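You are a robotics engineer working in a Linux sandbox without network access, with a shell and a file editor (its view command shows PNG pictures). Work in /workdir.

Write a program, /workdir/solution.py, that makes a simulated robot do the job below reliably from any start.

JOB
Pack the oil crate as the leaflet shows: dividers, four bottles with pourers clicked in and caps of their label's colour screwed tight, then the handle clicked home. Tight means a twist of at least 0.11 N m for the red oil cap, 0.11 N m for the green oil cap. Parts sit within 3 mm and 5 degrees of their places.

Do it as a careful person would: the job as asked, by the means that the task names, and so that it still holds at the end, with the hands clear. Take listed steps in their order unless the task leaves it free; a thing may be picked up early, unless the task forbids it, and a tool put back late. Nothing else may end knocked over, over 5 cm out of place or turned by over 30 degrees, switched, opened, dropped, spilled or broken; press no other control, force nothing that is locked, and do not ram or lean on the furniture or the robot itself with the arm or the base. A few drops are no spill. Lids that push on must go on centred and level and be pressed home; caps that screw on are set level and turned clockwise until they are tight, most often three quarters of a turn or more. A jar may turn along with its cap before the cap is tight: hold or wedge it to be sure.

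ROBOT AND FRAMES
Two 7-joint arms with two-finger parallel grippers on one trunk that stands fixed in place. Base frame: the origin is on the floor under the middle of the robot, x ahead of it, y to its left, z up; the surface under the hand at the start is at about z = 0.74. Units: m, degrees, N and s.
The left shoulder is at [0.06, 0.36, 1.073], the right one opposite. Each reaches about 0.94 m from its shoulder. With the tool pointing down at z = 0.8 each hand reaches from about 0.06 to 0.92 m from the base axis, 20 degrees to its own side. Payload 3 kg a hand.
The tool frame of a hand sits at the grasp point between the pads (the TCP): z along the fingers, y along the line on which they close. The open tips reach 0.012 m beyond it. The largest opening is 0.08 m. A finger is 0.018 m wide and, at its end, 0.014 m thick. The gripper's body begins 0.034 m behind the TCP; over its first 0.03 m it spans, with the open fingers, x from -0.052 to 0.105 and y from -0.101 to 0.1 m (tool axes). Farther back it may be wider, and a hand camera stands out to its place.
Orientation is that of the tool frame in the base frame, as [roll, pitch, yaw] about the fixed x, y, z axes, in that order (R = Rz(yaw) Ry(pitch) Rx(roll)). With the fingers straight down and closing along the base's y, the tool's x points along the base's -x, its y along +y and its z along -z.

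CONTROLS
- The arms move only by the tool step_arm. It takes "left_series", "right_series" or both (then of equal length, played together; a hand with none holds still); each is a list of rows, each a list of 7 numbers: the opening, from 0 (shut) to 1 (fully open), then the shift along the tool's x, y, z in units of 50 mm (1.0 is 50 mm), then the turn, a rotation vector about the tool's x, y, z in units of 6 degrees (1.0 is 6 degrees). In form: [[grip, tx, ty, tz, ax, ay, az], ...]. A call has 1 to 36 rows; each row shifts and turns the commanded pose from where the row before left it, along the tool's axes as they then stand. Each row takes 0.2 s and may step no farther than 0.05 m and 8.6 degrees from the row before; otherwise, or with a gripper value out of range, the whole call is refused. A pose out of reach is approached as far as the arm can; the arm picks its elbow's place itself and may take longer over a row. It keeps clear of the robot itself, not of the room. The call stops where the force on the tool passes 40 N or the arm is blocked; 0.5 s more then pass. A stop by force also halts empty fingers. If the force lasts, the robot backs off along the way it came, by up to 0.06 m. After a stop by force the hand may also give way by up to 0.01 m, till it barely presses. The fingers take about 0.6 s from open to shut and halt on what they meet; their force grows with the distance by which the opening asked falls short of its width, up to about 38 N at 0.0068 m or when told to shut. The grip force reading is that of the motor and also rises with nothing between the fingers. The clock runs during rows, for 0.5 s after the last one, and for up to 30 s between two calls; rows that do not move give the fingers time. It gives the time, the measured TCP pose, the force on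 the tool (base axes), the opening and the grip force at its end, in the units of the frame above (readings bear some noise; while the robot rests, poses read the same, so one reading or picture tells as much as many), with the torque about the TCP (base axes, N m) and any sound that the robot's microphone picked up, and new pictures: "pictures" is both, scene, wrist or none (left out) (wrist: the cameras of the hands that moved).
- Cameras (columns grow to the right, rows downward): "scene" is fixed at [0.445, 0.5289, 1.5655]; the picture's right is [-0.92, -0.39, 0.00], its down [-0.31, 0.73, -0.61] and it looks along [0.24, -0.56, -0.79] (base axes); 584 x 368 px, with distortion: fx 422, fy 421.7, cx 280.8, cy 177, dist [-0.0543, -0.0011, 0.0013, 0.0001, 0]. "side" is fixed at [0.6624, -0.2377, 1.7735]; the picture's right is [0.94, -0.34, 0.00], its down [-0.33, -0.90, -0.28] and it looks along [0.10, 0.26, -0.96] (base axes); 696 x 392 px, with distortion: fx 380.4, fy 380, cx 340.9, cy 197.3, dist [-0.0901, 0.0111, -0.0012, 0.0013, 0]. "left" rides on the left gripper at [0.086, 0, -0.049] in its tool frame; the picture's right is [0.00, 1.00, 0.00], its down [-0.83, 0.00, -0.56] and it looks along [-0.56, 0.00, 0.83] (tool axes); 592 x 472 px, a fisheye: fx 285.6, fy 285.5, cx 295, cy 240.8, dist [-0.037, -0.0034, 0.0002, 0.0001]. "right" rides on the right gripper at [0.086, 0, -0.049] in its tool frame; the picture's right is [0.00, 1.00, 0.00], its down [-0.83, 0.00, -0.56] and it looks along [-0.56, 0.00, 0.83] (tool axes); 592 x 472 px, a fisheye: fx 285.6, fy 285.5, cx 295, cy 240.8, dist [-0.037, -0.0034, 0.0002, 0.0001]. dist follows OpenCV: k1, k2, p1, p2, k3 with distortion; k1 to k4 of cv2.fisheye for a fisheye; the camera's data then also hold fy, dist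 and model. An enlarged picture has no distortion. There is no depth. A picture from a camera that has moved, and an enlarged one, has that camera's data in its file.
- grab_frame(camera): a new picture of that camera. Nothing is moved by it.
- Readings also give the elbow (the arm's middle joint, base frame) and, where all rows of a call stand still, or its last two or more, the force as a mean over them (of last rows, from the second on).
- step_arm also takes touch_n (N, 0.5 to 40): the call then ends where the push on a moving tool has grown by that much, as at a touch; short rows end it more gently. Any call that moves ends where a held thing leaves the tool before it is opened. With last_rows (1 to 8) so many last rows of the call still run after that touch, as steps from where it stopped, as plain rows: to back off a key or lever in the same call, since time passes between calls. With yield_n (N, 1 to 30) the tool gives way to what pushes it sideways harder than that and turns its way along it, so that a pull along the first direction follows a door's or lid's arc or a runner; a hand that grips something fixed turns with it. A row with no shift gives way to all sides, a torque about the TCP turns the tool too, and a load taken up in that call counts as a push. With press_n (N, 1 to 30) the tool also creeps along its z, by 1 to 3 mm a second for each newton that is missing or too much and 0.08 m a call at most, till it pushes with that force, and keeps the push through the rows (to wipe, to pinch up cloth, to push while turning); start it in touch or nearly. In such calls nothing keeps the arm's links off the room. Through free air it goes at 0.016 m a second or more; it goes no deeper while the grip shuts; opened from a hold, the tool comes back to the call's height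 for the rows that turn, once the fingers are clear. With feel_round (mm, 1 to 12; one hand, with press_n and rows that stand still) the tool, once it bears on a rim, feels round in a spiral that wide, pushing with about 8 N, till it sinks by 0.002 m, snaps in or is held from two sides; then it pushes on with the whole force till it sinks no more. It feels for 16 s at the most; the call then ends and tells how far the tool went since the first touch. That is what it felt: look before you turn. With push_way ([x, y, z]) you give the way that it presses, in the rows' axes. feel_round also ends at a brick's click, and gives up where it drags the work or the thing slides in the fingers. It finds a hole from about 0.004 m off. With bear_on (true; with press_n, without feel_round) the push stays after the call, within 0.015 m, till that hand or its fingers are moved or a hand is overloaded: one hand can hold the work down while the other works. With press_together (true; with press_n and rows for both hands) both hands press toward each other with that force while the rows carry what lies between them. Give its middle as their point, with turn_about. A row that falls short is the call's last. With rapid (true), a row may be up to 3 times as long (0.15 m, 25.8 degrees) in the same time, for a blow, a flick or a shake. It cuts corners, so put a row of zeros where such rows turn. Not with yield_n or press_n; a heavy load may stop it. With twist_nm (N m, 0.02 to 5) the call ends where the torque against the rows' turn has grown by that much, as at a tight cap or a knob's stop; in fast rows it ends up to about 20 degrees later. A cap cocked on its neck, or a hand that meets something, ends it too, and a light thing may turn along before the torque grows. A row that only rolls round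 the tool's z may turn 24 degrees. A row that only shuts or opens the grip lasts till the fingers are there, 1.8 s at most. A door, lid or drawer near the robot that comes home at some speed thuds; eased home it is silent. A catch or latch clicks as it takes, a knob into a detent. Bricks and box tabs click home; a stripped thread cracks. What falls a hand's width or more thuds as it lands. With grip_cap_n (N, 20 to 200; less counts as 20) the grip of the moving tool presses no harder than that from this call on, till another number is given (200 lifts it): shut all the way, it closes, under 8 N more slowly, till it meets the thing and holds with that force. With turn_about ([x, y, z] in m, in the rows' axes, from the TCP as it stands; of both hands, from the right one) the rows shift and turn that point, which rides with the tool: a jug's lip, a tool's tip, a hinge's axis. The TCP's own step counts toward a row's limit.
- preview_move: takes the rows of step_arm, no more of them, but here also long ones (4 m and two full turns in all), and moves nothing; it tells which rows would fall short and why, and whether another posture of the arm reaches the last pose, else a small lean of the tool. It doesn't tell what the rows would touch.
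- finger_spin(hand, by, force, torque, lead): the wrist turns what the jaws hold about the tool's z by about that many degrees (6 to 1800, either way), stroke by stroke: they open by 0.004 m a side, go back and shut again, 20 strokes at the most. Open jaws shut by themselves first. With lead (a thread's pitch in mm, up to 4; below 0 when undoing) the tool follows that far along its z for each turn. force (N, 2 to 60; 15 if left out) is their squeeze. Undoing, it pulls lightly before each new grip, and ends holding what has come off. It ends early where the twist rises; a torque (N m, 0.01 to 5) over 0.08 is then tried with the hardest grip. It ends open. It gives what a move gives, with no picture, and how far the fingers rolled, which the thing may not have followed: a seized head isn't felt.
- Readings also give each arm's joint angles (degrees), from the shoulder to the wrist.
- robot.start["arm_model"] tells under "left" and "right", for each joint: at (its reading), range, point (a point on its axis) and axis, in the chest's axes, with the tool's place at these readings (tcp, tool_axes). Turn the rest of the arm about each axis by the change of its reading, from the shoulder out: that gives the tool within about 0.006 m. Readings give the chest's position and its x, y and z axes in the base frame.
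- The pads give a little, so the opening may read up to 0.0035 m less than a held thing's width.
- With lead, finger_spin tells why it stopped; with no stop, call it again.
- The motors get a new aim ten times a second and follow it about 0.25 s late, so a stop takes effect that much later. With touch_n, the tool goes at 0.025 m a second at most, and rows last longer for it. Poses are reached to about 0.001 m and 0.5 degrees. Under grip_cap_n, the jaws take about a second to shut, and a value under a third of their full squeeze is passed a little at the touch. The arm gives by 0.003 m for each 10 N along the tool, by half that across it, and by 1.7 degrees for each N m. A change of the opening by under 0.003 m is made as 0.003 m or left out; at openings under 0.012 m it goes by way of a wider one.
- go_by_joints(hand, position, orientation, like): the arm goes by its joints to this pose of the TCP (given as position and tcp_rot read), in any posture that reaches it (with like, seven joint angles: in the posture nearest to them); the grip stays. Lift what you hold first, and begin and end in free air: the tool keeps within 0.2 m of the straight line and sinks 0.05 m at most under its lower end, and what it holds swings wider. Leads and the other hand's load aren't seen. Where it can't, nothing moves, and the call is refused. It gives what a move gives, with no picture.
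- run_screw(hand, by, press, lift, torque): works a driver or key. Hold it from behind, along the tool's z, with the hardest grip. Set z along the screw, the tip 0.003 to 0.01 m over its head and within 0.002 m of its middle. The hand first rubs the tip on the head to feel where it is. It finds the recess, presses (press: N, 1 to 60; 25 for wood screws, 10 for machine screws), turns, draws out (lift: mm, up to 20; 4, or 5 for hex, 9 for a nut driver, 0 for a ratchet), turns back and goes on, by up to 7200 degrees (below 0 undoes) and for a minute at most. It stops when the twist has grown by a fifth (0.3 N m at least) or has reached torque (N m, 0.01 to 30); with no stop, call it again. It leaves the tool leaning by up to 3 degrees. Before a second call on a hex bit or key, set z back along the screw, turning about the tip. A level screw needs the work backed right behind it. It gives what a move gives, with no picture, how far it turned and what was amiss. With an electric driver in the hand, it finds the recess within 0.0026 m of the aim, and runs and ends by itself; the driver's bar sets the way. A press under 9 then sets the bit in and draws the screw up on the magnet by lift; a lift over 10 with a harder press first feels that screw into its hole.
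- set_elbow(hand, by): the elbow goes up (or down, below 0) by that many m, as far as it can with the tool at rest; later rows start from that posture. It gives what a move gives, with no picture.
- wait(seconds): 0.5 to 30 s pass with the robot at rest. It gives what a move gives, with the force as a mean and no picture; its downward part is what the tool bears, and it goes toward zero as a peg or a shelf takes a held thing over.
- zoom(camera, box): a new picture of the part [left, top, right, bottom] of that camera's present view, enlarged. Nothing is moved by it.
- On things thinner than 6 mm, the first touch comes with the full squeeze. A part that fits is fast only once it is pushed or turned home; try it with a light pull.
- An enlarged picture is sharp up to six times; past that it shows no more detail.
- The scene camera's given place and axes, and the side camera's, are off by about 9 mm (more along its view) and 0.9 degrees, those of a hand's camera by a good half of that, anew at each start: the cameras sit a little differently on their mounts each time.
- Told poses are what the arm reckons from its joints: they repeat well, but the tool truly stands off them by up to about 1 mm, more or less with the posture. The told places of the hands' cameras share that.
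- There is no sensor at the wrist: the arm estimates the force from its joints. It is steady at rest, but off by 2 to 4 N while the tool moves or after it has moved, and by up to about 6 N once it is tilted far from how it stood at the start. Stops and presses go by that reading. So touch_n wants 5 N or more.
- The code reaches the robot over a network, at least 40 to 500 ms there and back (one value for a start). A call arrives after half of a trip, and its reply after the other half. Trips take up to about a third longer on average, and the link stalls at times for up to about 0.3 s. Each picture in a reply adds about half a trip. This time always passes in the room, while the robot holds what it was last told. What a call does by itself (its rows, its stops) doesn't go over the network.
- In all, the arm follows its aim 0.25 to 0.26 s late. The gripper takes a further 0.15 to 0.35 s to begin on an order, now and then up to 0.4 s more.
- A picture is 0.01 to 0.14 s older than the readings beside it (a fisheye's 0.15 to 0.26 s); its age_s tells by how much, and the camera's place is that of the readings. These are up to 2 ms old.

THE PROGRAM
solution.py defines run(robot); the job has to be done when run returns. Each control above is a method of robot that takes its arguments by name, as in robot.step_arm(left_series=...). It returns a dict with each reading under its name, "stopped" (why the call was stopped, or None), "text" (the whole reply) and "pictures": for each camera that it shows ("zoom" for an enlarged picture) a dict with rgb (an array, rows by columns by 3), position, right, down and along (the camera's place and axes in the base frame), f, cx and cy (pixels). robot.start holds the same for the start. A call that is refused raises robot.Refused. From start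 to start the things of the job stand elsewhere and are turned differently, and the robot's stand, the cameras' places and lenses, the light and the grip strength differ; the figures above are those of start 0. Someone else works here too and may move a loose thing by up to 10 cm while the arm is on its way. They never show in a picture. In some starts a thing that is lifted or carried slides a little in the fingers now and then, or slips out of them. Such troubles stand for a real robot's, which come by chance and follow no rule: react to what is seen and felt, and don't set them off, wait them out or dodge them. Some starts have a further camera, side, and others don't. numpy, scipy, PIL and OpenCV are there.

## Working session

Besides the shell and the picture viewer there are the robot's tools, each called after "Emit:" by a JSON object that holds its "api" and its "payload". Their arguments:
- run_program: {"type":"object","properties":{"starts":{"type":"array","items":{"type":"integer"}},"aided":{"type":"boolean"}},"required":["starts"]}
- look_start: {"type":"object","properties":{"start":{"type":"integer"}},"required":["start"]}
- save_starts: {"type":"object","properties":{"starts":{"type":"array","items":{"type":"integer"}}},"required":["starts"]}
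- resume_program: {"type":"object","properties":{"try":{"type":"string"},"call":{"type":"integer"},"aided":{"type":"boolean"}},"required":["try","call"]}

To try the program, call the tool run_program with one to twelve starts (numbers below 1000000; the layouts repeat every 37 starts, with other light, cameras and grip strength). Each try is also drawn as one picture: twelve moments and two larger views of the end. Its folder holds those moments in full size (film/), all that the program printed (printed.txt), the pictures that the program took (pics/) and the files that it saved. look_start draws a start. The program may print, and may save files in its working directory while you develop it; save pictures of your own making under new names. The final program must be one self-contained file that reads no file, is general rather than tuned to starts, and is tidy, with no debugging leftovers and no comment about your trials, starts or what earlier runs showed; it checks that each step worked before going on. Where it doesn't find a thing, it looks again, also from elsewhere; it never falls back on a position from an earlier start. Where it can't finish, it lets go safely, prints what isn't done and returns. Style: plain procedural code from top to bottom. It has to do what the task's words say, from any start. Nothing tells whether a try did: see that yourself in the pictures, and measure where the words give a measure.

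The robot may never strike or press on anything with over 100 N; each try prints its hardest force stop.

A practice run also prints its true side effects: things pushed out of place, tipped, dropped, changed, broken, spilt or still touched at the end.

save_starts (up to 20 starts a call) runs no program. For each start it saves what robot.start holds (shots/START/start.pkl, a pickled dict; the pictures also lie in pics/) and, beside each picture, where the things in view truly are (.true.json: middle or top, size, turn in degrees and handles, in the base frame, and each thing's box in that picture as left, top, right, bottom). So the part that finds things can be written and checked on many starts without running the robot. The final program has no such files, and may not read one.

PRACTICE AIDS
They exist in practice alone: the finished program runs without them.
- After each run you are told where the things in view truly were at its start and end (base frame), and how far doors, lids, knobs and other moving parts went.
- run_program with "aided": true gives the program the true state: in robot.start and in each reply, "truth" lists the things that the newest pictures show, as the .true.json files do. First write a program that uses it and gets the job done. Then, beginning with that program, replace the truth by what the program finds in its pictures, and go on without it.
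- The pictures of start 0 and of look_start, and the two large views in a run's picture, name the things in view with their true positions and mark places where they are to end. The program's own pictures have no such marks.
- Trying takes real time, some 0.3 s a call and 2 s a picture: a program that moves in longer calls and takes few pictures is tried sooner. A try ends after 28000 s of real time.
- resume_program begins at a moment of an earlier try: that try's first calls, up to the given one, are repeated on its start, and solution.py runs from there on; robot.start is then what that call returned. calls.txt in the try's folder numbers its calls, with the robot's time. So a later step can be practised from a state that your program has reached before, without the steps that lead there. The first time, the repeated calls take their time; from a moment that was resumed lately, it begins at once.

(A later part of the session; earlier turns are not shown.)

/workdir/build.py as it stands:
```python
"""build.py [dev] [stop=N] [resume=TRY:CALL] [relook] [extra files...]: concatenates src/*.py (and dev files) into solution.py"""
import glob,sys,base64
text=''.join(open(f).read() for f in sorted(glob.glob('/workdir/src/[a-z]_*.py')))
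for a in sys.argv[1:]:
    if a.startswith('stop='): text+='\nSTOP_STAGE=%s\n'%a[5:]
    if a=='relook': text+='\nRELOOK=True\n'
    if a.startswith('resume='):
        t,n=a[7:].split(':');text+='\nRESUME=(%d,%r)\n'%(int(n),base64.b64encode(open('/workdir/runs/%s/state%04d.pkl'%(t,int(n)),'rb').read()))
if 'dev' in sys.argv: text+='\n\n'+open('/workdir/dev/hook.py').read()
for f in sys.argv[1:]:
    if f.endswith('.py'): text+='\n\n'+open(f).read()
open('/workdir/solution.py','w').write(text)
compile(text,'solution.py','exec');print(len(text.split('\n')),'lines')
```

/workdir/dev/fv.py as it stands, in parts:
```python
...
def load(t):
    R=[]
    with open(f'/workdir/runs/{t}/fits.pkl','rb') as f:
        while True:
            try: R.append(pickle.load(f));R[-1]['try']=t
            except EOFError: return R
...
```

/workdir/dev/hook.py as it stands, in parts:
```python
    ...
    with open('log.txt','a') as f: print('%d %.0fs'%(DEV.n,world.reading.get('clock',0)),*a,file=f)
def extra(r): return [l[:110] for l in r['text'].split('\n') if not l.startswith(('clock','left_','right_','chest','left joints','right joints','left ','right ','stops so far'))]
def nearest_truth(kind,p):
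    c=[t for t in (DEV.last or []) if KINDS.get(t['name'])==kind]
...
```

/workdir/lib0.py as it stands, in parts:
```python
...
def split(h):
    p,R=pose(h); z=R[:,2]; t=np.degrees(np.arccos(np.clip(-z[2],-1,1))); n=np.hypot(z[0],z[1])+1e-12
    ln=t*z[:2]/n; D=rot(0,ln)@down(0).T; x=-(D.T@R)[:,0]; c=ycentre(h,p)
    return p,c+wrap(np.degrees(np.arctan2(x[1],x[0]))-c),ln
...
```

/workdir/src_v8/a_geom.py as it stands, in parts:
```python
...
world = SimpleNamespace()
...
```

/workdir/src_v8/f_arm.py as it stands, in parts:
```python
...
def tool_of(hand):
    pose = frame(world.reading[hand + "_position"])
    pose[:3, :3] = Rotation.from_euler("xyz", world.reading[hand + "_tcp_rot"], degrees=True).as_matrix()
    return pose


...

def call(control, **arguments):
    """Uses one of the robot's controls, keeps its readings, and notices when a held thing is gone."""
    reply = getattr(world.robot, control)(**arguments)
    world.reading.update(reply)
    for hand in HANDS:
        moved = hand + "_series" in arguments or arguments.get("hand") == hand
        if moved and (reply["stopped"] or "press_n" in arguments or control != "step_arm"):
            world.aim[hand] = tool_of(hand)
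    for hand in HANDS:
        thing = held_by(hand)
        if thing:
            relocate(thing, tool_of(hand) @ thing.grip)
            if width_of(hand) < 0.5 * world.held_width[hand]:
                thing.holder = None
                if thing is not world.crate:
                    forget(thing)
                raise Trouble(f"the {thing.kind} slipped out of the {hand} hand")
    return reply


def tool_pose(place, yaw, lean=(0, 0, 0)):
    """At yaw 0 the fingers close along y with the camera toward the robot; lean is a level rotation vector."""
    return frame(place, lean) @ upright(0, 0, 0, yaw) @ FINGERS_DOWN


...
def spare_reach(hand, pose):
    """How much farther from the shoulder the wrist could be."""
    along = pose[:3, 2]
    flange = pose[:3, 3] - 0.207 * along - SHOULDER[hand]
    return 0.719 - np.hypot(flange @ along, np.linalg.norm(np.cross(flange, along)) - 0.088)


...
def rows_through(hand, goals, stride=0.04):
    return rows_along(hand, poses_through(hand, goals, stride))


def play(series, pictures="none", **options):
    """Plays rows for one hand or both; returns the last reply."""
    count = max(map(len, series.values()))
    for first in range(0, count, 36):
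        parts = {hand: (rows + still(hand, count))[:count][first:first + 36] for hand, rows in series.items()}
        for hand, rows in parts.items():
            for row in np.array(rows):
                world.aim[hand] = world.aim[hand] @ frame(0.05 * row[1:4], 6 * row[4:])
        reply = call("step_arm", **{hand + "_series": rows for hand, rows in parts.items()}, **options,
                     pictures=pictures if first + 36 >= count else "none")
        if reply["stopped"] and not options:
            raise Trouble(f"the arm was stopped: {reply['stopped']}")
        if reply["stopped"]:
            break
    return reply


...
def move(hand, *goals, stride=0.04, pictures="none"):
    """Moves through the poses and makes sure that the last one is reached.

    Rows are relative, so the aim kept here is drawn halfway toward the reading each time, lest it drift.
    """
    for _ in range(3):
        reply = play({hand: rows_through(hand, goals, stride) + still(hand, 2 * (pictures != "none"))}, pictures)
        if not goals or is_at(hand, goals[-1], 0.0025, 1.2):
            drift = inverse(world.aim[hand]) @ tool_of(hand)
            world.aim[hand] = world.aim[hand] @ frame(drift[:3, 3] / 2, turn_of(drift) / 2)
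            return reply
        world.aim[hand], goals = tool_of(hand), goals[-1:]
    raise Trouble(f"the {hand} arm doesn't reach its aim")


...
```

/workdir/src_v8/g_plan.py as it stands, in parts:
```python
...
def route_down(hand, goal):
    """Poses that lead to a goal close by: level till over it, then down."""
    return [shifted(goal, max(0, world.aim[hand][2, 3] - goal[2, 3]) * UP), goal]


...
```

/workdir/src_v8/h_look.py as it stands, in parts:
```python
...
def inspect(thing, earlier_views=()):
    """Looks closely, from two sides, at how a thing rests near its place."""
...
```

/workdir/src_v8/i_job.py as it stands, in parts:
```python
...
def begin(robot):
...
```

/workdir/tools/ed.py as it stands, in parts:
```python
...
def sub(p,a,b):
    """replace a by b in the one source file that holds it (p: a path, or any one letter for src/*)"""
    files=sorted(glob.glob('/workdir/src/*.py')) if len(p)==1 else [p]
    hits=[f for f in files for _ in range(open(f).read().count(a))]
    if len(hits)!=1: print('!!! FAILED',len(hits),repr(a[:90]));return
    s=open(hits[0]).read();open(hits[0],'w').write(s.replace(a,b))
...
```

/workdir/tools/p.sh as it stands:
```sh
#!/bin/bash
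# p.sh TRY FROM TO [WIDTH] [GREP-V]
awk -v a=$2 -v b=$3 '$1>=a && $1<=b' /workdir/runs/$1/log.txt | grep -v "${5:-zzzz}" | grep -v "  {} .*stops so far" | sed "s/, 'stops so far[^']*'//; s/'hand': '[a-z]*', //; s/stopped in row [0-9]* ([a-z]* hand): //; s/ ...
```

```bash
cd /workdir && tools/p.sh 061_start160 462 483 260; echo; sed -n 476,483p runs/061_start160/calls.txt; echo; tools/p.sh 061_start162 364 378 260; ls runs/061_start162/pics | tail -150 | head -40 | tr '\n' ' '
```

```text
462 1418s TROUBLE the handle can't be made out
469 1450s STOCK missing ['handle'] []
474 1484s STOCK missing ['handle'] []
479 1517s STOCK missing [] [('handle', [0.704, -0.211, 0.758], 90)]
481 1536s l go_by_joints {'position': [0.45, 0.45, 1.08], 'orientation': [180, 0, 180], 'like': [0, -25, 0, 144, 0, 62, 0]} [0.4504, 0.4499, 1.0795] [-179.9, 0.0, -180.0] F [-1.7, -2.4, -1.1] w 0.0799 []
482 1542s r {} [0.7019, -0.2096, 0.7568] [179.7, 0.0, -171.5] F [-0.2, -0.6, 3.5] w 0.0799 ['the force on the tool passed its limit at 40 N (the readings are from after th']
482 1542s TROUBLE the arm was stopped: the force on the tool passed its limit at 40 N (the readings are from after the stop); the commanded pose is now the measured one

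476 1505.9 s step_arm
477 1508.4 s step_arm
478 1512.6 s step_arm
479 1516.9 s step_arm
480 1533.3 s step_arm
481 1535.6 s go_by_joints
482 1542.3 s step_arm
483 1543.5 s step_arm

364 936s STOCK missing [] [('handle', [0.864, -0.036, 0.806], 90)]
367 976s INSPECT handle [0.865, -0.037, 0.806] q 0.81 err [ 0. -0.2 0.3] yaw -82.0 tilt 89.9/90
367 976s STATE stage 5 cpu 113
367 976s SLIDE handle None
367 976s DRAG False [0. 0.] turn 0
367 976s TROUBLE no way is found to pack a handle
374 1010s STOCK missing [] [('handle', [0.864, -0.036, 0.806], 90)]
376 1021s r go_by_joints {'position': [0.45, -0.45, 1.08], 'orientation': [180, 0, 180], 'like': [0, -25, 0, 144, 0, 62, 0]} [0.4503, -0.4501, 1.0804] [179.9, -0.1, 180.0] F [1.5, 1.4, -0.9] w 0.0799 []
377 1024s l {} [0.7712, 0.0093, 0.9063] [179.9, 0.1, 58.7] F [-0.1, 0.2, 3.4] w 0.0796 ['the force on the tool passed its limit at 40 N (the readings are from after the']
377 1024s TROUBLE the arm was stopped: the force on the tool passed its limit at 40 N (the readings are from after the stop); the commanded pose is now the measured one
440_right.json 440_right.png 441_left.json 441_left.png 441_right.json 441_right.png 442_left.json 442_left.png 442_right.json 442_right.png 445_left.json 445_left.png 446_left.json 446_left.png 447_left.json 447_left.png 448_left.json 448_left.png 452_left.json 452_left.png 452_right.json 452_right.png 453_left.json 453_left.png 453_right.json 453_right.png 454_left.json 454_left.png 454_right.json 454_right.png 455_left.json 455_left.png 455_right.json 455_right.png 456_left.json 456_left.png 456_right.json 456_right.png 458_left.json 458_left.png 
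```

```bash
cd /workdir && python - <<'E'
import json,glob,numpy as np
def tcp(f):
    j=json.load(open(f));c=j.get('camera',j);R=np.c_[c['right'],c['down'],c['along']]
    # tool axes in camera axes
    M=np.c_[[0,1,0],[-.83,0,-.56],[-.56,0,.83]];T=R@np.linalg.inv(M)
    return np.array(c['position'])-T@np.array([.086,0,-.049]),np.degrees(np.arctan2(-T[1,0],-T[0,0])),np.degrees(np.arccos(np.clip(-T[2,2],-1,1)))
for d,lo,hi in (('061_start160',500,560),('061_start162',395,416)):
    print(d)
    for f in sorted(glob.glob('runs/%s/pics/*_right.json'%d)):
        n=int(f.split('/')[-1][:3])
        if lo<=n<=hi:
            s=''
            for h in ('right','left'):
                try: p,y,l=tcp(f.replace('right',h));s+='  %s %s yaw %4.0f lean %2.0f'%(h[0],p.round(3),y,l)
                except Exception as e: pass
            print(n,s)
E
```

```text
061_start160
501   r [ 0.839 -0.527  0.787] yaw  -17 lean  3
505   r [ 0.658 -0.339  1.   ] yaw  -75 lean  3  l [0.66  0.2   1.029] yaw   75 lean  3
506   r [ 0.599 -0.318  1.   ] yaw    0 lean 15  l [0.601 0.181 1.029] yaw    0 lean 15
507   r [ 0.797 -0.319  1.001] yaw    0 lean 13  l [0.8   0.181 1.029] yaw    0 lean 12
508   r [ 0.698 -0.279  1.001] yaw   80 lean 15  l [0.701 0.14  1.029] yaw  -79 lean 15
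509   r [ 0.758 -0.319  1.001] yaw  170 lean  3  l [0.76  0.18  1.029] yaw -170 lean  3
512   r [ 0.841 -0.527  0.787] yaw  -17 lean  3
513   r [ 0.841 -0.529  0.806] yaw  -17 lean  3
514   r [ 0.841 -0.527  0.811] yaw  -17 lean  3
515   r [ 0.844 -0.529  0.831] yaw   83 lean  3
519   r [ 0.659 -0.34   0.961] yaw  -75 lean  3  l [0.659 0.2   1.028] yaw   75 lean  3
520   r [ 0.599 -0.32   0.961] yaw    0 lean 15  l [0.599 0.181 1.028] yaw   -0 lean 15
521   r [ 0.799 -0.32   0.96 ] yaw    0 lean 12  l [0.798 0.18  1.028] yaw   -0 lean 12
522   r [ 0.699 -0.28   0.961] yaw   80 lean 16  l [0.699 0.14  1.029] yaw  -80 lean 15
523   r [ 0.759 -0.32   0.96 ] yaw  170 lean  3  l [0.759 0.179 1.029] yaw -170 lean  3
524   r [ 0.615 -0.298  0.961] yaw  -75 lean  3  l [0.615 0.242 1.028] yaw   75 lean  3
525   r [ 0.555 -0.279  0.961] yaw    0 lean 15  l [0.555 0.222 1.028] yaw   -0 lean 15
526   r [ 0.755 -0.278  0.961] yaw    0 lean 12  l [0.754 0.221 1.028] yaw   -0 lean 13
527   r [ 0.654 -0.239  0.961] yaw   80 lean 16  l [0.655 0.181 1.028] yaw  -80 lean 15
528   r [ 0.714 -0.279  0.961] yaw  170 lean  3  l [0.715 0.221 1.029] yaw -170 lean  3
529   r [ 0.664 -0.4    0.961] yaw  -75 lean  3  l [0.662 0.14  1.028] yaw   75 lean  3
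531   r [ 0.604 -0.38   0.961] yaw    0 lean 15  l [0.602 0.121 1.028] yaw   -0 lean 15
532   r [ 0.803 -0.379  0.96 ] yaw    0 lean 12  l [0.802 0.12  1.028] yaw   -0 lean 12
533   r [ 0.703 -0.339  0.96 ] yaw   80 lean 16  l [0.702 0.08  1.028] yaw  -80 lean 16
534   r [ 0.763 -0.379  0.96 ] yaw  170 lean  3  l [0.762 0.12  1.028] yaw -170 lean  3
537   r [ 0.702 -0.209  0.757] yaw    9 lean  3
540   r [ 0.662 -0.34   1.031] yaw  -75 lean  3  l [0.66  0.201 1.03 ] yaw   75 lean  3
541   r [ 0.602 -0.319  1.03 ] yaw    0 lean 16  l [0.6   0.181 1.03 ] yaw    0 lean 15
542   r [ 0.802 -0.319  1.03 ] yaw    0 lean 12  l [0.8   0.181 1.031] yaw    0 lean 12
543   r [ 0.702 -0.279  1.03 ] yaw   80 lean 15  l [0.7   0.141 1.03 ] yaw  -79 lean 16
544   r [ 0.762 -0.32   1.029] yaw  170 lean  3  l [0.759 0.18  1.03 ] yaw -170 lean  3
547   r [ 0.706 -0.209  0.818] yaw    9 lean  3
549   r [ 0.705 -0.209  0.818] yaw  108 lean  3
550   r [ 0.749 -0.266  0.8  ] yaw -167 lean  4
555   r [ 0.657 -0.038  0.987] yaw   91 lean 46
061_start162
398   r [0.71  0.005 1.073] yaw   -4 lean  3
403   r [ 0.661 -0.339  1.031] yaw  -75 lean  3  l [0.659 0.199 1.028] yaw   75 lean  3
404   r [ 0.6   -0.319  1.031] yaw   -0 lean 15  l [0.599 0.179 1.029] yaw   -0 lean 15
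405   r [ 0.801 -0.319  1.03 ] yaw   -0 lean 12  l [0.799 0.179 1.028] yaw    0 lean 12
406   r [ 0.7   -0.279  1.031] yaw   80 lean 15  l [0.699 0.139 1.029] yaw  -79 lean 16
407   r [ 0.761 -0.32   1.031] yaw  170 lean  3  l [0.759 0.18  1.028] yaw -170 lean  3
414   r [ 0.66 -0.34  1.03] yaw  -75 lean  3  l [0.658 0.202 0.985] yaw   75 lean  3
415   r [ 0.601 -0.319  1.031] yaw   -0 lean 15  l [0.599 0.181 0.984] yaw   -0 lean 15
416   r [ 0.8   -0.319  1.031] yaw   -0 lean 12  l [0.798 0.181 0.986] yaw   -0 lean 13
```

```bash
cd /workdir && cat > dev/x14.py <<'E'
def run(robot):
    begin(robot);h='right'
    def show(t,r):
        print(t,'aim',world.aim[h][:3,3].round(4),'is',tool_of(h)[:3,3].round(4),r['stopped'],[l[:260] for l in r['text'].split('\n') if not l.startswith(('clock','left_','right_','chest'))][-3:])
    P=lambda x,y,z: tool_pose((x,y,z),0)
    show('a',play({h:rows_through(h,[P(.8,-.45,1.0)])}))
    show('out and back in one call',play({h:rows_through(h,[P(.8,-.45,1.2),P(.8,-.45,1.0)])}))
    show('out',play({h:rows_through(h,[P(.8,-.45,1.2)])}))
    show('back',play({h:rows_through(h,[P(.8,-.45,1.0)])}))
    move(h,P(.8,-.45,1.0))
    for z in (1.09,1.10,1.11,1.12,1.13):
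        print(z,spare_reach(h,P(.8,-.45,z)))
        show('out',play({h:rows_through(h,[P(.8,-.45,z)])}))
        show('back',play({h:rows_through(h,[P(.8,-.45,1.0)])}))
        move(h,P(.8,-.45,1.0))
E
python build.py dev/x14.py
```

```text
2386 lines
```

Emit:
{"api": "run_program", "payload": {"starts": [0], "aided": true}}

```text
start 0: the program ran to its end; ended at 29 s after 21 calls; force stops 0; side effects: none; picture: runs/062_start0/film.png
truly, at the start (base frame, m): oil gift crate middle [0.769, 0.006, 0.773], turned 13.0 degrees; slotted divider middle [0.845, 0.235, 0.773], turned -90.0 degrees; slotted divider middle [0.89, 0.235, 0.773], turned -90.0 degrees; sesame oil bottle middle [0.794, 0.297, 0.809], turned -57.0 degrees; sesame oil bottle middle [0.782, -0.293, 0.809], turned -61.0 degrees; perilla oil bottle middle [0.796, 0.209, 0.809], turned 26.0 degrees; perilla oil bottle middle [0.768, -0.216, 0.809], turned -88.0 degrees; oil pourer middle [0.697, 0.311, 0.756], turned 63.0 degrees; red oil cap middle [0.731, 0.143, 0.76], turned -2.0 degrees; oil pourer middle [0.669, -0.283, 0.756], turned 30.0 degrees; red oil cap middle [0.687, -0.187, 0.76], turned 29.0 degrees; oil pourer middle [0.606, 0.212, 0.751], turned 109.0 degrees; green oil cap middle [0.647, 0.305, 0.76], turned -5.0 degrees; oil pourer middle [0.698, -0.24, 0.756], turned -88.0 degrees; green oil cap middle [0.696, -0.347, 0.76], turned 168.0 degrees; crate handle middle [0.879, -0.263, 0.825], turned -88.0 degrees
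truly, at the end (base frame, m): oil gift crate middle [0.769, 0.006, 0.773], turned 13.0 degrees; slotted divider middle [0.845, 0.235, 0.773], turned -90.0 degrees; slotted divider middle [0.89, 0.235, 0.773], turned -90.0 degrees; sesame oil bottle middle [0.794, 0.297, 0.809], turned -57.0 degrees; sesame oil bottle middle [0.782, -0.293, 0.809], turned -61.0 degrees; perilla oil bottle middle [0.796, 0.209, 0.809], turned 26.0 degrees; perilla oil bottle middle [0.768, -0.216, 0.809], turned -88.0 degrees; oil pourer middle [0.697, 0.311, 0.756], turned 63.0 degrees; red oil cap middle [0.731, 0.143, 0.76], turned -2.0 degrees; oil pourer middle [0.669, -0.283, 0.756], turned 30.0 degrees; red oil cap middle [0.687, -0.187, 0.76], turned 29.0 degrees; oil pourer middle [0.606, 0.212, 0.751], turned 109.0 degrees; green oil cap middle [0.647, 0.305, 0.76], turned -5.0 degrees; oil pourer middle [0.698, -0.24, 0.756], turned -88.0 degrees; green oil cap middle [0.696, -0.347, 0.76], turned 168.0 degrees; crate handle middle [0.879, -0.263, 0.825], turned -88.0 degrees
a aim [ 0.8  -0.45  1.  ] is [ 0.7997 -0.4506  1.0011] None ["right joints allow a turn about the tool's z of: [140.0, -210.0]"]
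out and back in one call aim [ 0.8  -0.45  1.  ] is [ 0.7998 -0.4498  1.1597] None ['right hand out of reach, approached as far as the arm can: row 5 (row 5: the arm is stretched; short by 0.007 m and 0.0 degrees)', "right joints allow a turn about the tool's z of: [130.0, -200.0]"]
out aim [ 0.8  -0.45  1.2 ] is [ 0.7981 -0.4492  1.1622] None ['right hand out of reach, approached as far as the arm can: row 1 (row 1: the arm is stretched; short by 0.031 m and 0.0 degrees)', "right joints allow a turn about the tool's z of: [130.0, -200.0]"]
back aim [ 0.8  -0.45  1.  ] is [ 0.7985 -0.45    0.962 ] None ["right joints allow a turn about the tool's z of: [140.0, -220.0]"]
1.09 0.02443517747926982
out aim [ 0.8  -0.45  1.09] is [ 0.8004 -0.4496  1.0889] None ["right joints allow a turn about the tool's z of: [130.0, -210.0]"]
back aim [ 0.8  -0.45  1.  ] is [ 0.8    -0.4496  1.0002] None ["right joints allow a turn about the tool's z of: [140.0, -210.0]"]
1.1 0.021145937402916926
out aim [ 0.8  -0.45  1.1 ] is [ 0.8    -0.4498  1.0995] None ["right joints allow a turn about the tool's z of: [130.0, -210.0]"]
back aim [ 0.8  -0.45  1.  ] is [ 0.7997 -0.4496  1.0003] None ["right joints allow a turn about the tool's z of: [140.0, -210.0]"]
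1.11 0.01772951532004896
out aim [ 0.8  -0.45  1.11] is [ 0.8    -0.4498  1.1102] None ["right joints allow a turn about the tool's z of: [130.0, -210.0]"]
back aim [ 0.8  -0.45  1.  ] is [ 0.8004 -0.4503  1.0002] None ["right joints allow a turn about the tool's z of: [140.0, -210.0]"]
1.12 0.014187760688526674
out aim [ 0.8  -0.45  1.12] is [ 0.8001 -0.4499  1.1191] None ["right joints allow a turn about the tool's z of: [130.0, -210.0]"]
back aim [ 0.8  -0.45  1.  ] is [ 0.7999 -0.4499  0.9998] None ["right joints allow a turn about the tool's z of: [140.0, -210.0]"]
1.13 0.010522553158356818
out aim [ 0.8  -0.45  1.13] is [ 0.7999 -0.4501  1.1299] None ["right joints allow a turn about the tool's z of: [130.0, -210.0]"]
back aim [ 0.8  -0.45  1.  ] is [ 0.8    -0.4502  1.0005] None ["right joints allow a turn about the tool's z of: [140.0, -210.0]"]
```

```bash
cd /workdir && PYTHONPATH=tools python - <<'E'
from ed import sub
import inspect,ed
print(inspect.getsource(ed))
E
ls -t dev | head -40 | tr '\n' ' '; echo; cat dev/off.py 2>/dev/null | head -60; head -30 dev/fv.py
```

```text
import glob
def sub(p,a,b):
    """replace a by b in the one source file that holds it (p: a path, or any one letter for src/*)"""
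    files=sorted(glob.glob('/workdir/src/*.py')) if len(p)==1 else [p]
    hits=[f for f in files for _ in range(open(f).read().count(a))]
    if len(hits)!=1: print('!!! FAILED',len(hits),repr(a[:90]));return
    s=open(hits[0]).read();open(hits[0],'w').write(s.replace(a,b))
import io,tokenize
def brk(marker):
    """break the line before the unique marker, aligned with the innermost open bracket"""
    hits=[f for f in sorted(glob.glob('/workdir/src/*.py')) for _ in range(open(f).read().count(marker))]
    if len(hits)!=1: print('!!! FAILED',len(hits),repr(marker));return
    s=open(hits[0]).read();i=s.index(marker);row=s.count('\n',0,i)+1;col=i-s.rfind('\n',0,i)-1;st=[]
    for t in tokenize.generate_tokens(io.StringIO(s).readline):
        if t.start>=(row,col): break
        if t.type==tokenize.OP and t.string in '([{': st.append(t.end[1])
        elif t.type==tokenize.OP and t.string in ')]}': st.pop()
    if not st: print('!!! NO BRACKET',repr(marker));return
    open(hits[0],'w').write(s[:i].rstrip(' ')+'\n'+' '*st[-1]+s[i:])

x14.py t54.py t53.py hook.py t52.py t51.py t50.py x13.py t49.py x12.py t48.py t45.py x11.py t47.py fz.py t46.py fv.py t44.py t43.py t42.py t41.py t40.py x10.py fc.py fb.py fd.py x9.py t32.py t30.py t31.py t29.py x8.py t28.py fall.py t27.py dv.py x7.py t26.py t25.py t24.py 
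"""replay of logged fits: load(try) -> records; setup(rec) -> thing, views"""
from base import *
import json,base
def load(t):
    R=[]
    with open(f'/workdir/runs/{t}/fits.pkl','rb') as f:
        while True:
            try: R.append(pickle.load(f));R[-1]['try']=t
            except EOFError: return R
def unplain(o,memo):
    if id(o) in memo: return memo[id(o)]
    if isinstance(o,SimpleNamespace):
        n=memo[id(o)]=Thing(None,None) if o.is_thing else SimpleNamespace();n.__dict__.update({k:unplain(v,memo) for k,v in vars(o).items() if k!='is_thing'});return n
    if isinstance(o,list): return [unplain(x,memo) for x in o]
    if isinstance(o,dict): return {k:unplain(v,memo) for k,v in o.items()}
    return o
INDEX={}
def picture(t,n,c):
    if (t,c) not in INDEX:
        INDEX[t,c]={int(cv2.imread(f)[::7,::7].astype(int).sum()):f[:-4] for f in glob.glob(f'/workdir/runs/{t}/pics/*_{c}.png')}
    b=INDEX[t,c].get(n) or f'/workdir/runs/{t}/pics/{n:03d}_{c}';p=json.load(open(b+'.json'));p['rgb']=cv2.imread(b+'.png')[...,::-1].copy();return p
def setup(r):
    vars(world).update(unplain(r['world'],{}));vs=[]
    for (n,c),h,place,w in r['views']:
        p=picture(r['try'],n,c);v=make_view(h,p,place,w);v.rgb=p['rgb'];vs.append(v)
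    return world.things[r['i']],vs
def kind(r): return r['world']['things'][r['i']].kind
def held(r): return bool(r['world']['things'][r['i']].holder)
def apply_result(t,res):
    if t.holder: t.grip=res[0]
```

```bash
cd /workdir && cat src/c_fit.py | sed -n 1,175p
```

```text
def ramp(values, zero, one):
    return np.clip((values - zero) / (one - zero), 0, 1)


def band(values, rise_from, rise_to, fall_from, fall_to):
    return ramp(values, rise_from, rise_to) * ramp(values, fall_to, fall_from)


def tint_map(view, tint):
    """How much each pixel looks like a material, judged against the wood of the table."""
    if tint not in view.maps:
        light, red, yellow = np.moveaxis(view.image - world.wood[view.hand], 2, 0)
        pale = band(red, -0.3, -0.22, -0.1, -0.05) * ramp(yellow, -0.07, -0.13)
        if tint == "red":
            likeness = ramp(red, 0.2, 0.4) * ramp(yellow - 0.3 * red, -0.14, -0.24)
        elif tint == "green":
            likeness = ramp(red, -0.2, -0.36)
        elif tint == "white":
            likeness = pale * (0.6 + 0.4 * ramp(light, -0.5, -0.2))
        elif tint == "pine":
            likeness = band(red, 0.035, 0.075, 0.3, 0.38) * band(yellow, -0.04, 0.02, 0.26, 0.34)
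        elif tint == "walnut":
            dark = ramp(light, 0.0, -0.2)
            likeness = ramp(red + 0.4 * yellow, 0.03, 0.08) * ramp(red, 0.42, 0.32) * dark * ramp(yellow, 0.34, 0.26)
        elif tint == "brass":
            likeness = ramp(yellow - red, 0.05, 0.16) * ramp(red, -0.2, -0.12)
        elif tint == "glass":
            likeness = band(red, -0.26, -0.18, -0.06, -0.02) * ramp(yellow, -0.1, -0.04) * ramp(light, -0.9, -0.6)
        elif tint == "table":
            likeness = ramp(abs(red), 0.1, 0.06) * ramp(abs(yellow - 0.01), 0.12, 0.07) * ramp(light, -0.6, -0.4)
        elif tint == "tray":
            likeness = ramp(light, -0.2, -0.35) * ramp(yellow, -0.08, -0.14)
        elif tint == "bright":
            likeness = light + 2 * yellow
        else:
            likeness = np.ones_like(light)
        view.maps[tint] = likeness.astype(np.float32)
    return view.maps[tint]


# ---------------------------------------------------------------- fitting edges

def pose_in(thing, view):
    """Where a thing was when the picture was taken: a held one rides with its tool."""
    return view.tool @ thing.grip if thing.holder == view.hand else thing.pose


def in_sight(view, points, apart_from):
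    """Which points are in the picture and behind neither the hand nor a known thing."""
    eye = camera_of(view)[:3, 3]
    seen = in_picture(view, project(view, points)) & ~behind_hand(view, points)
    for other in world.things:
        if other is not apart_from and seen.any():
            back = inverse(pose_in(other, view))
            own_eye, own_points = apply(back, eye), apply(back, points)
            near = seen & hidden(own_eye, own_points, [SHAPES[other.kind].hull])
            if near.any():
                seen[near] = ~hidden(own_eye, own_points[near], SHAPES[other.kind].solids)
    return seen


def outline(view, thing, pose, limit=400):
    """Samples of the edges that the thing would show at this pose, in its own axes."""
    model = SHAPES[thing.kind]
    eye = apply(inverse(pose), camera_of(view)[:3, 3])
    first, second = [((eye - model.points) * face).sum(1) > 0 for face in model.faces]
    keep = np.flatnonzero(np.where(model.smooth, first != second, first | second))
    keep = keep[~hidden(eye, model.points[keep], model.solids)]
    keep = keep[in_sight(view, apply(pose, model.points[keep]), thing)]
    keep = keep[np.unique(np.linspace(0, len(keep) - 1, min(limit, len(keep))).astype(int))]
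    return SimpleNamespace(view=view, points=model.points[keep], tangents=model.tangents[keep], tints=model.tints[keep],
                           inward=-(model.faces[0] + model.faces[1])[keep], crease=(first & second)[keep])


def trace(edges, pose):
    """Pixel places of edge samples at a pose in the camera's axes, and their normals toward the inside."""
    spots = pixels(edges.view, apply(pose, edges.points))
    along = pixels(edges.view, apply(pose, edges.points + 1e-4 * edges.tangents)) - spots
    inward = pixels(edges.view, apply(pose, edges.points + 1e-4 * edges.inward)) - spots
    normals = along[:, ::-1] * [1, -1] / (np.linalg.norm(along, axis=1)[:, None] + 1e-12)
    return spots, normals * np.where((normals * inward).sum(1) < 0, -1, 1)[:, None]


def tint_at(edges, spots):
    likeness = np.zeros(spots.shape[:-1], np.float32)
    for tint in set(edges.tints):
        likeness[edges.tints == tint] = sample(tint_map(edges.view, tint), spots[edges.tints == tint])
    return likeness


def contrast(edges, spots, normals, gap):
    """The step across each sample, and how well the colours on its two sides suit the thing."""
    image = edges.view.image
    spots, near, far = [values.astype(np.float32) for values in (spots, gap * normals, np.maximum(gap, 2.5) * normals)]
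    step = np.sqrt((sample(image, spots + near) - sample(image, spots - near)) ** 2 @ np.ones(3, np.float32))
    inner, outer = tint_at(edges, spots + far), tint_at(edges, spots - far)
    either = edges.crease[:, None] | (edges.tints == "any")[:, None]
    return step, 0.15 + 0.85 * np.where(either, np.maximum(inner, outer), inner * (1 - 0.4 * outer))


def slopes(all_edges, poses, values, free):
    """How the samples' pixels move with each of the free values."""
    moved = []
    for nudged in [values] + [values + 1e-5 * np.eye(len(values))[k] for k in free]:
        moved.append(np.vstack([pixels(edges.view, apply(pose, edges.points))
                                for edges, pose in zip(all_edges, poses(nudged))]))
    rates = (np.stack(moved[1:], -1) - moved[0][..., None]) / 1e-5
    return np.split(rates, np.cumsum([len(edges.points) for edges in all_edges])[:-1])


def search(all_edges, poses, values, ranges):
    """Tries a grid of values within the ranges and returns those under which the edges show best."""
    free = np.flatnonzero(ranges)
    count = {1: 20, 2: 12, 3: 7, 4: 4}[len(free)]
    tries = grid(*[span(ranges[k], ranges[k] / count) for k in free])
    score = np.zeros(len(tries))
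    for edges, pose, rates in zip(all_edges, poses(values), slopes(all_edges, poses, values, free)):
        spots, normals = trace(edges, pose)
        stride = np.linalg.norm(np.einsum("nik,ni->nk", rates, normals) * ranges[free] / count, axis=1)
        gap = np.clip(0.7 * stride, 1.3, 8)[:, None, None]
        step, suits = contrast(edges, spots[:, None] + tries @ rates.swapaxes(1, 2), normals[:, None], gap)
        score += ramp(stride, 0, 0.3 * stride.max() + 1e-9) @ (step / (step + 0.15) * suits)
    best = values.copy()
    best[free] += tries[np.argmax(score * (1 - 0.03 * ((tries / ranges[free]) ** 2).sum(1)))]
    return best


def nearest_edge(edges, pose, window):
    """Offset in pixels to the likeliest edge across each sample, and a weight for it."""
    spots, normals = trace(edges, pose)
    offsets = span(2 * window + 1, 0.5)
    line = spots[:, None] + normals[:, None] * offsets[:, None]
    sideways = normals[:, None, ::-1] * [1, -1]
    step, suits = np.mean([contrast(edges, line + k * sideways, normals[:, None], 1.0) for k in (-1.2, 0, 1.2)], axis=0)
    peak = (step >= np.roll(step, -1, 1)) & (step > np.roll(step, 1, 1))
    peak[:, [0, -1]] = False
    merit = peak * suits * step / (step + 0.15) * np.exp(-0.5 * (offsets / window) ** 2)
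    best = np.clip(merit.argmax(1), 1, len(offsets) - 2)
    rows = np.arange(len(best))
    before, top, after = step[rows, best - 1], step[rows, best], step[rows, best + 1]
    offset = offsets[best] + peak[rows, best] * 0.25 * (before - after) / np.minimum(before - 2 * top + after, -1e-6)
    return offset, peak[rows, best] * suits[rows, best] * ramp(top, 0.025, 0.1), normals


def settle(all_edges, poses, values, spreads, windows):
    """Robust least squares on the edges; returns the values and the share of the samples that agree."""
    free = np.flatnonzero(spreads)
    values, start = values.copy(), values[free]
    for window in windows:
        found = [nearest_edge(edges, pose, window) for edges, pose in zip(all_edges, poses(values))]
        offset, weight, normals = [np.concatenate(part) for part in zip(*found)]
        rates = np.einsum("nik,ni->nk", np.vstack(slopes(all_edges, poses, values, free)), normals)
        stiffness, change = 1 / spreads[free] ** 2, np.zeros(len(free))
        for scale in (1, 0.6, 0.4):
            weighted = rates.T * weight / (1 + ((offset - rates @ change) / (window * scale)) ** 2) ** 2
            pull = weighted @ offset + stiffness * (start - values[free])
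            change = np.linalg.solve(weighted @ rates + np.diag(stiffness), pull)
        values[free] += change
    return values, np.mean(weight * ramp(abs(offset - rates @ change), 2.0, 1.0))


def fit_pose(thing, views, ranges, spreads, pivot=None):
    """Fits a thing to its edges. Ranges and spreads are shifts and turns in the pivot's axes.

    Returns the pose (of a held thing: in the tool's axes), how well it fits, and how many samples told.
    """
    pose = thing.grip if thing.holder else thing.pose
    pivot = frame(apply(pose, SHAPES[thing.kind].middle)) if pivot is None else pivot
    bases = [pose_in(thing, view) @ inverse(pose) for view in views]
    ranges, spreads = np.array(ranges, float), np.array(spreads, float)
    quality = count = 0
    for scale in (1, 0.25, 0):
        if scale and not ranges.any():
```

```bash
cd /workdir && PYTHONPATH=tools python - <<'E'
from ed import sub
sub('x','''def call(control, **arguments):
    """Uses one of the robot's controls, keeps its readings, and notices when a held thing is gone."""
''','''def ended_early(reply):
    return reply["stopped"] or "out of reach" in reply["text"]


def call(control, **arguments):
    """Uses one of the robot's controls, keeps its readings, and notices when a held thing is gone."""
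''')
sub('x','''if moved and (reply["stopped"] or "press_n" in arguments or control != "step_arm"):''','''if moved and (ended_early(reply) or "press_n" in arguments or control != "step_arm"):''')
sub('x','''        if reply["stopped"]:
            break
    return reply
''','''        if ended_early(reply):
            break
    return reply
''')
sub('x','''    for _ in range(3):
        reply = play({hand: rows_through(hand, goals, stride)''','''    for attempt in range(3):
        reply = play({hand: rows_through(hand, goals, stride)''')
sub('x','''        world.aim[hand], goals = tool_of(hand), goals[-1:]
''','''        world.aim[hand] = tool_of(hand)
        goals = route_down(hand, goals[-1])[attempt:]
''')
sub('dev/hook.py',"def extra(r): return [l[:110] for l in r['text'].split('\\n') if not l.startswith(","def extra(r): return [l[:150].replace('hand out of reach, approached as far as the arm can','SHORT') for l in r['text'].split('\\n') if 'out of reach' in l or not l.startswith(")
E
cat dev/base.py; sed -n 30,60p dev/fv.py; head -30 dev/fb.py; cat tools/sm.py; cat runs/061_start163/pics/430_left.json
```

```text
import sys,pickle,time,glob
sys.path.insert(0,'/workdir/tools')
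from mont import montage
for f in sorted(glob.glob('/workdir/src/[a-z]_*.py')): exec(compile(open(f).read(),f,'exec'))
np.set_printoptions(linewidth=200,suppress=True,precision=3)
SS=[0,1,2,3,4,6,7,8,9,10,11,12]
_mv=make_view
def make_view(h,p,*a):
    v=_mv(h,p,*a);v.rgb=p['rgb'];return v
def kind_of(t):
    n=t['name']
    if 'divider' in n: return 'divider'
    return {'oil gift crate':'crate','sesame oil bottle':'red bottle','perilla oil bottle':'green bottle','oil pourer':'pourer','red oil cap':'red cap','green oil cap':'green cap','crate handle':'handle'}[n]
def true_things(T):
    out={}
    for t in T:
        k=kind_of(t);out[k,tuple(t['centre'])]=SimpleNamespace(kind=k,pose=upright(*t['centre'][:2],t['foot_top_z'][0],t['yaw']),tilt=t['tilt'],packed=False,centre=np.array(t['centre']),state='loose',holder=None)
        if k=='divider' and t['tilt']>170: o=out[k,tuple(t['centre'])];o.pose=o.pose@resting(k,(180,0,0))
    return list(out.values())
def survey_set(s):
    d=pickle.load(open(f'/workdir/runs/014_start{s}/survey.pkl','rb'))
    return [make_view(v[0],v[1],v[2],.08) for v in d['views']],true_things(d['truth'][-16:] if 0 else d['truth']),d
def bgr(v,g=.8): return (255*(v.rgb[...,::-1]/255.)**g).astype(np.uint8).copy()
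def dots(im,uv,col=(255,0,255),r=14):
    for u in uv:
        if abs(u).max()<2000: cv2.circle(im,(int(u[0]*16),int(u[1]*16)),r,col,-1,cv2.LINE_AA,4)
    return im
def quick_setup(s,views):
    MS=pickle.load(open('/workdir/dev/ms.pkl','rb'));world.mount={};world.wood={}
    G=grid(np.arange(.58,.9,.01),np.arange(-.5,.45,.01),[.74])
    for h in HANDS:
        m=MS[s,h];M=frame(turn=np.degrees(m[3:]))@NOMINAL_MOUNT;M[:3,3]=NOMINAL_MOUNT[:3,3]+m[:3];world.mount[h]=M
        c=np.vstack([sample(v.image,project(v,G))[in_picture(v,project(v,G))&~behind_hand(v,G)] for v in views if v.hand==h]);k=(c[:,0]>4.65)&(c[:,2]>.12)&(c[:,2]<.5)&(c[:,1]>0)&(c[:,1]<.3);world.wood[h]=np.median(c[k],0)

def calib(views,T=None):
    world.mount={h:NOMINAL_MOUNT.copy() for h in HANDS};world.wood={h:np.zeros(3,np.float32) for h in HANDS};world.things=[];q=[]
    for h in HANDS:
        vs=[v for v in views if v.hand==h];q.append(calibrate_on_fingers(h,vs));measure_wood(h,vs)
    return q
def overlay(v,t,size=None,out=300):
    pose=pose_in(t,v);e=outline(v,t,pose);rel=inverse(camera_of(v))@pose
    if len(e.points)<3: return np.zeros((out,out,3),np.uint8)
    off,w,n=nearest_edge(e,rel,1.5);uv=pixels(v,apply(rel,e.points));good=w*ramp(abs(off),2,1)
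    c=(uv.min(0)+uv.max(0))/2;h=size or np.ptp(uv,axis=0).max()/2+12;k=out/2/h
    im=cv2.warpAffine(bgr(v),np.array([[k,0,out/2-k*c[0]],[0,k,out/2-k*c[1]]]),(out,out),flags=cv2.INTER_CUBIC);u=(uv-c)*k+out/2
    dots(im,u[good>.5],(255,255,0));dots(im,u[good<=.5],(255,0,255));return im
def full_calib(views):
    q=calib(views);c=[judge('crate',p,views) for p in guesses('crate',views,AREA,1)][0][0];world.crate=c;world.things=[c]
    for h in HANDS: calibrate_on_crate(h,[v for v in views if v.hand==h])
    c.pose,_=fit_resting(c,nearest_views(c,views,4),0,2)
    if t.holder: t.grip=res[0]
    else: t.pose=res[0]
def show(recs,out='a',cols=4,size=460,refit=False):
    ims=[];lab=[]
    for r in recs:
        t,vs=setup(r);res=fit_pose(t,vs,*r['args']) if refit else r['result'];apply_result(t,res)
        ims.append(overlay(vs[-1],t,None,size));lab.append('%s %d %s q%.2f'%(r['try'][-7:],r['n'],t.kind,res[1]))
    montage(ims,cols,f'/workdir/view/{out}.png',None,lab)
if __name__=='__main__':
    recs=[]
    for a in sys.argv[1:]:
        t,ns=a.split(':');recs+=[r for r in load(t) if r['n'] in map(int,ns.split(','))]
    show(recs)
def load_state(t,n):
    vars(world).update(unplain(pickle.load(open(f'/workdir/runs/{t}/state{n:04d}.pkl','rb')),{}))
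    world.reading={h+k:v for h in HANDS for k,v in (('_position',world.aim[h][:3,3]),('_tcp_rot',Rotation.from_matrix(world.aim[h][:3,:3]).as_euler('xyz',degrees=True)),('_gripper_width',world.opening[h]))}
def view_of(t,n,h,w=.08,cam=None):
    b=f'/workdir/runs/{t}/pics/{n:03d}_{cam or h}';p=json.load(open(b+'.json'));p['rgb']=cv2.imread(b+'.png')[...,::-1].copy()
    R=np.column_stack([p['right'],p['down'],p['along']])@NOMINAL_MOUNT[:3,:3].T
    return make_view(h,p,np.array(p['position'])-R@NOMINAL_MOUNT[:3,3],w)
def surveys(t):
    ns=sorted(int(f.split('/')[-1][:-9]) for f in glob.glob(f'/workdir/runs/{t}/pics/*_left.png'))
    import os
    ns=[n for n in ns if n and os.path.exists(f'/workdir/runs/{t}/pics/{n:03d}_right.png')]
    return [ns[k:k+5] for k in range(0,len(ns),5)]
def survey_views(t,k): return [view_of(t,n,h) for n in surveys(t)[k] for h in HANDS]
FAMS=('bottle',);KMAX=14
"""sm.py RUN: one-glance summary of the tries of a run"""
import sys,glob,re
for d in sorted(glob.glob('/workdir/runs/%s_*'%sys.argv[1])):
    try: L=open(d+'/log.txt').read().split('\n')
    except OSError: continue
    out=[]
    for l in L:
        m=re.match(r'(\d+) (\d+)s\s+(.*)',l)
        if not m:
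            if 'Error' in l: out.append(l[:150])
            continue
        n,t,x=m.groups()
        if x.startswith('VERDICT'): out.append(re.sub(r"'[a-z ]* OUT',? ?",'',x)[:150]+' out%d'%x.count('OUT'))
        elif x.startswith(('TROUBLE','cannot','TRUTH','FORCED','SLIDE','PASS')): out.append(n+' '+x[:110])
        elif x.startswith('EASE') and ('False' in x or not x.endswith('[]')): out.append(n+' '+re.sub(r'J . \[.*?\]','',x)[:70])
        elif x.startswith('HOME') and 'False' in x: out.append(n+' '+x[:60])
        elif x.startswith('STOCK') and not x.startswith('STOCK missing [] []'): out.append(n+' '+x[:130])
        elif x.startswith('INSPECT'): out.append(n+' '+x[:100])
        elif x.startswith('grip'):
            c=re.search(r'change \[(.*?)\] \[(.*?)\]',x);a,b=[[abs(float(v)) for v in g.split()] for g in c.groups()]
            if max(a)>3.5 or max(b)>3: out.append(n+' '+x[:120])
        elif 'go_by_joints' in x: out.append(n+' J'+x[0])
        elif 'heard' in x and 'snap' not in x: out.append(n+' '+x[x.index('heard')-1:][:60])
    print(d.split('/')[-1],t+'s:',' | '.join(re.sub(r'\s+',' ',o) for o in out)[:int(sys.argv[2]) if sys.argv[2:] else 900])cat: runs/061_start163/pics/430_left.json: No such file or directory
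```

```bash
cd /workdir; ls; wc -l src/*.py; diff -r src src_v8 | head -120; ls runs | tail -30
```

```text
build.py
dev
exp1.py
exp2.py
exp3.py
exp4.py
exp5.py
exp6.py
exp7.py
exp8.py
lib0.py
pics
runs
shots
solution.py
src
src_v1
src_v2
src_v3
src_v4
src_v5
src_v6
src_v7
src_v8
start0
tools
view
   241 src/a_geom.py
    83 src/b_view.py
   254 src/c_fit.py
   317 src/d_find.py
    67 src/e_table.py
   207 src/f_arm.py
   363 src/g_plan.py
   261 src/h_look.py
   580 src/i_job.py
  2373 total
diff -r src/f_arm.py src_v8/f_arm.py
31,34d30
< def ended_early(reply):
<     return reply["stopped"] or "out of reach" in reply["text"]
< 
< 
41c37
<         if moved and (ended_early(reply) or "press_n" in arguments or control != "step_arm"):
---
>         if moved and (reply["stopped"] or "press_n" in arguments or control != "step_arm"):
129c125
<         if ended_early(reply):
---
>         if reply["stopped"]:
144c140
<     for attempt in range(3):
---
>     for _ in range(3):
150,151c146
<         world.aim[hand] = tool_of(hand)
<         goals = route_down(hand, goals[-1])[attempt:]
---
>         world.aim[hand], goals = tool_of(hand), goals[-1:]
Only in src_v8: solution_059.txt
059_start136
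059_start137
059_start138
059_start139
059_start140
059_start141
059_start142
059_start143
059_start144
060_start145
060_start146
060_start147
060_start148
060_start149
060_start150
060_start151
060_start152
060_start153
060_start154
060_start155
060_start156
061_start157
061_start158
061_start159
061_start160
061_start161
061_start162
061_start163
061_start164
062_start0
```

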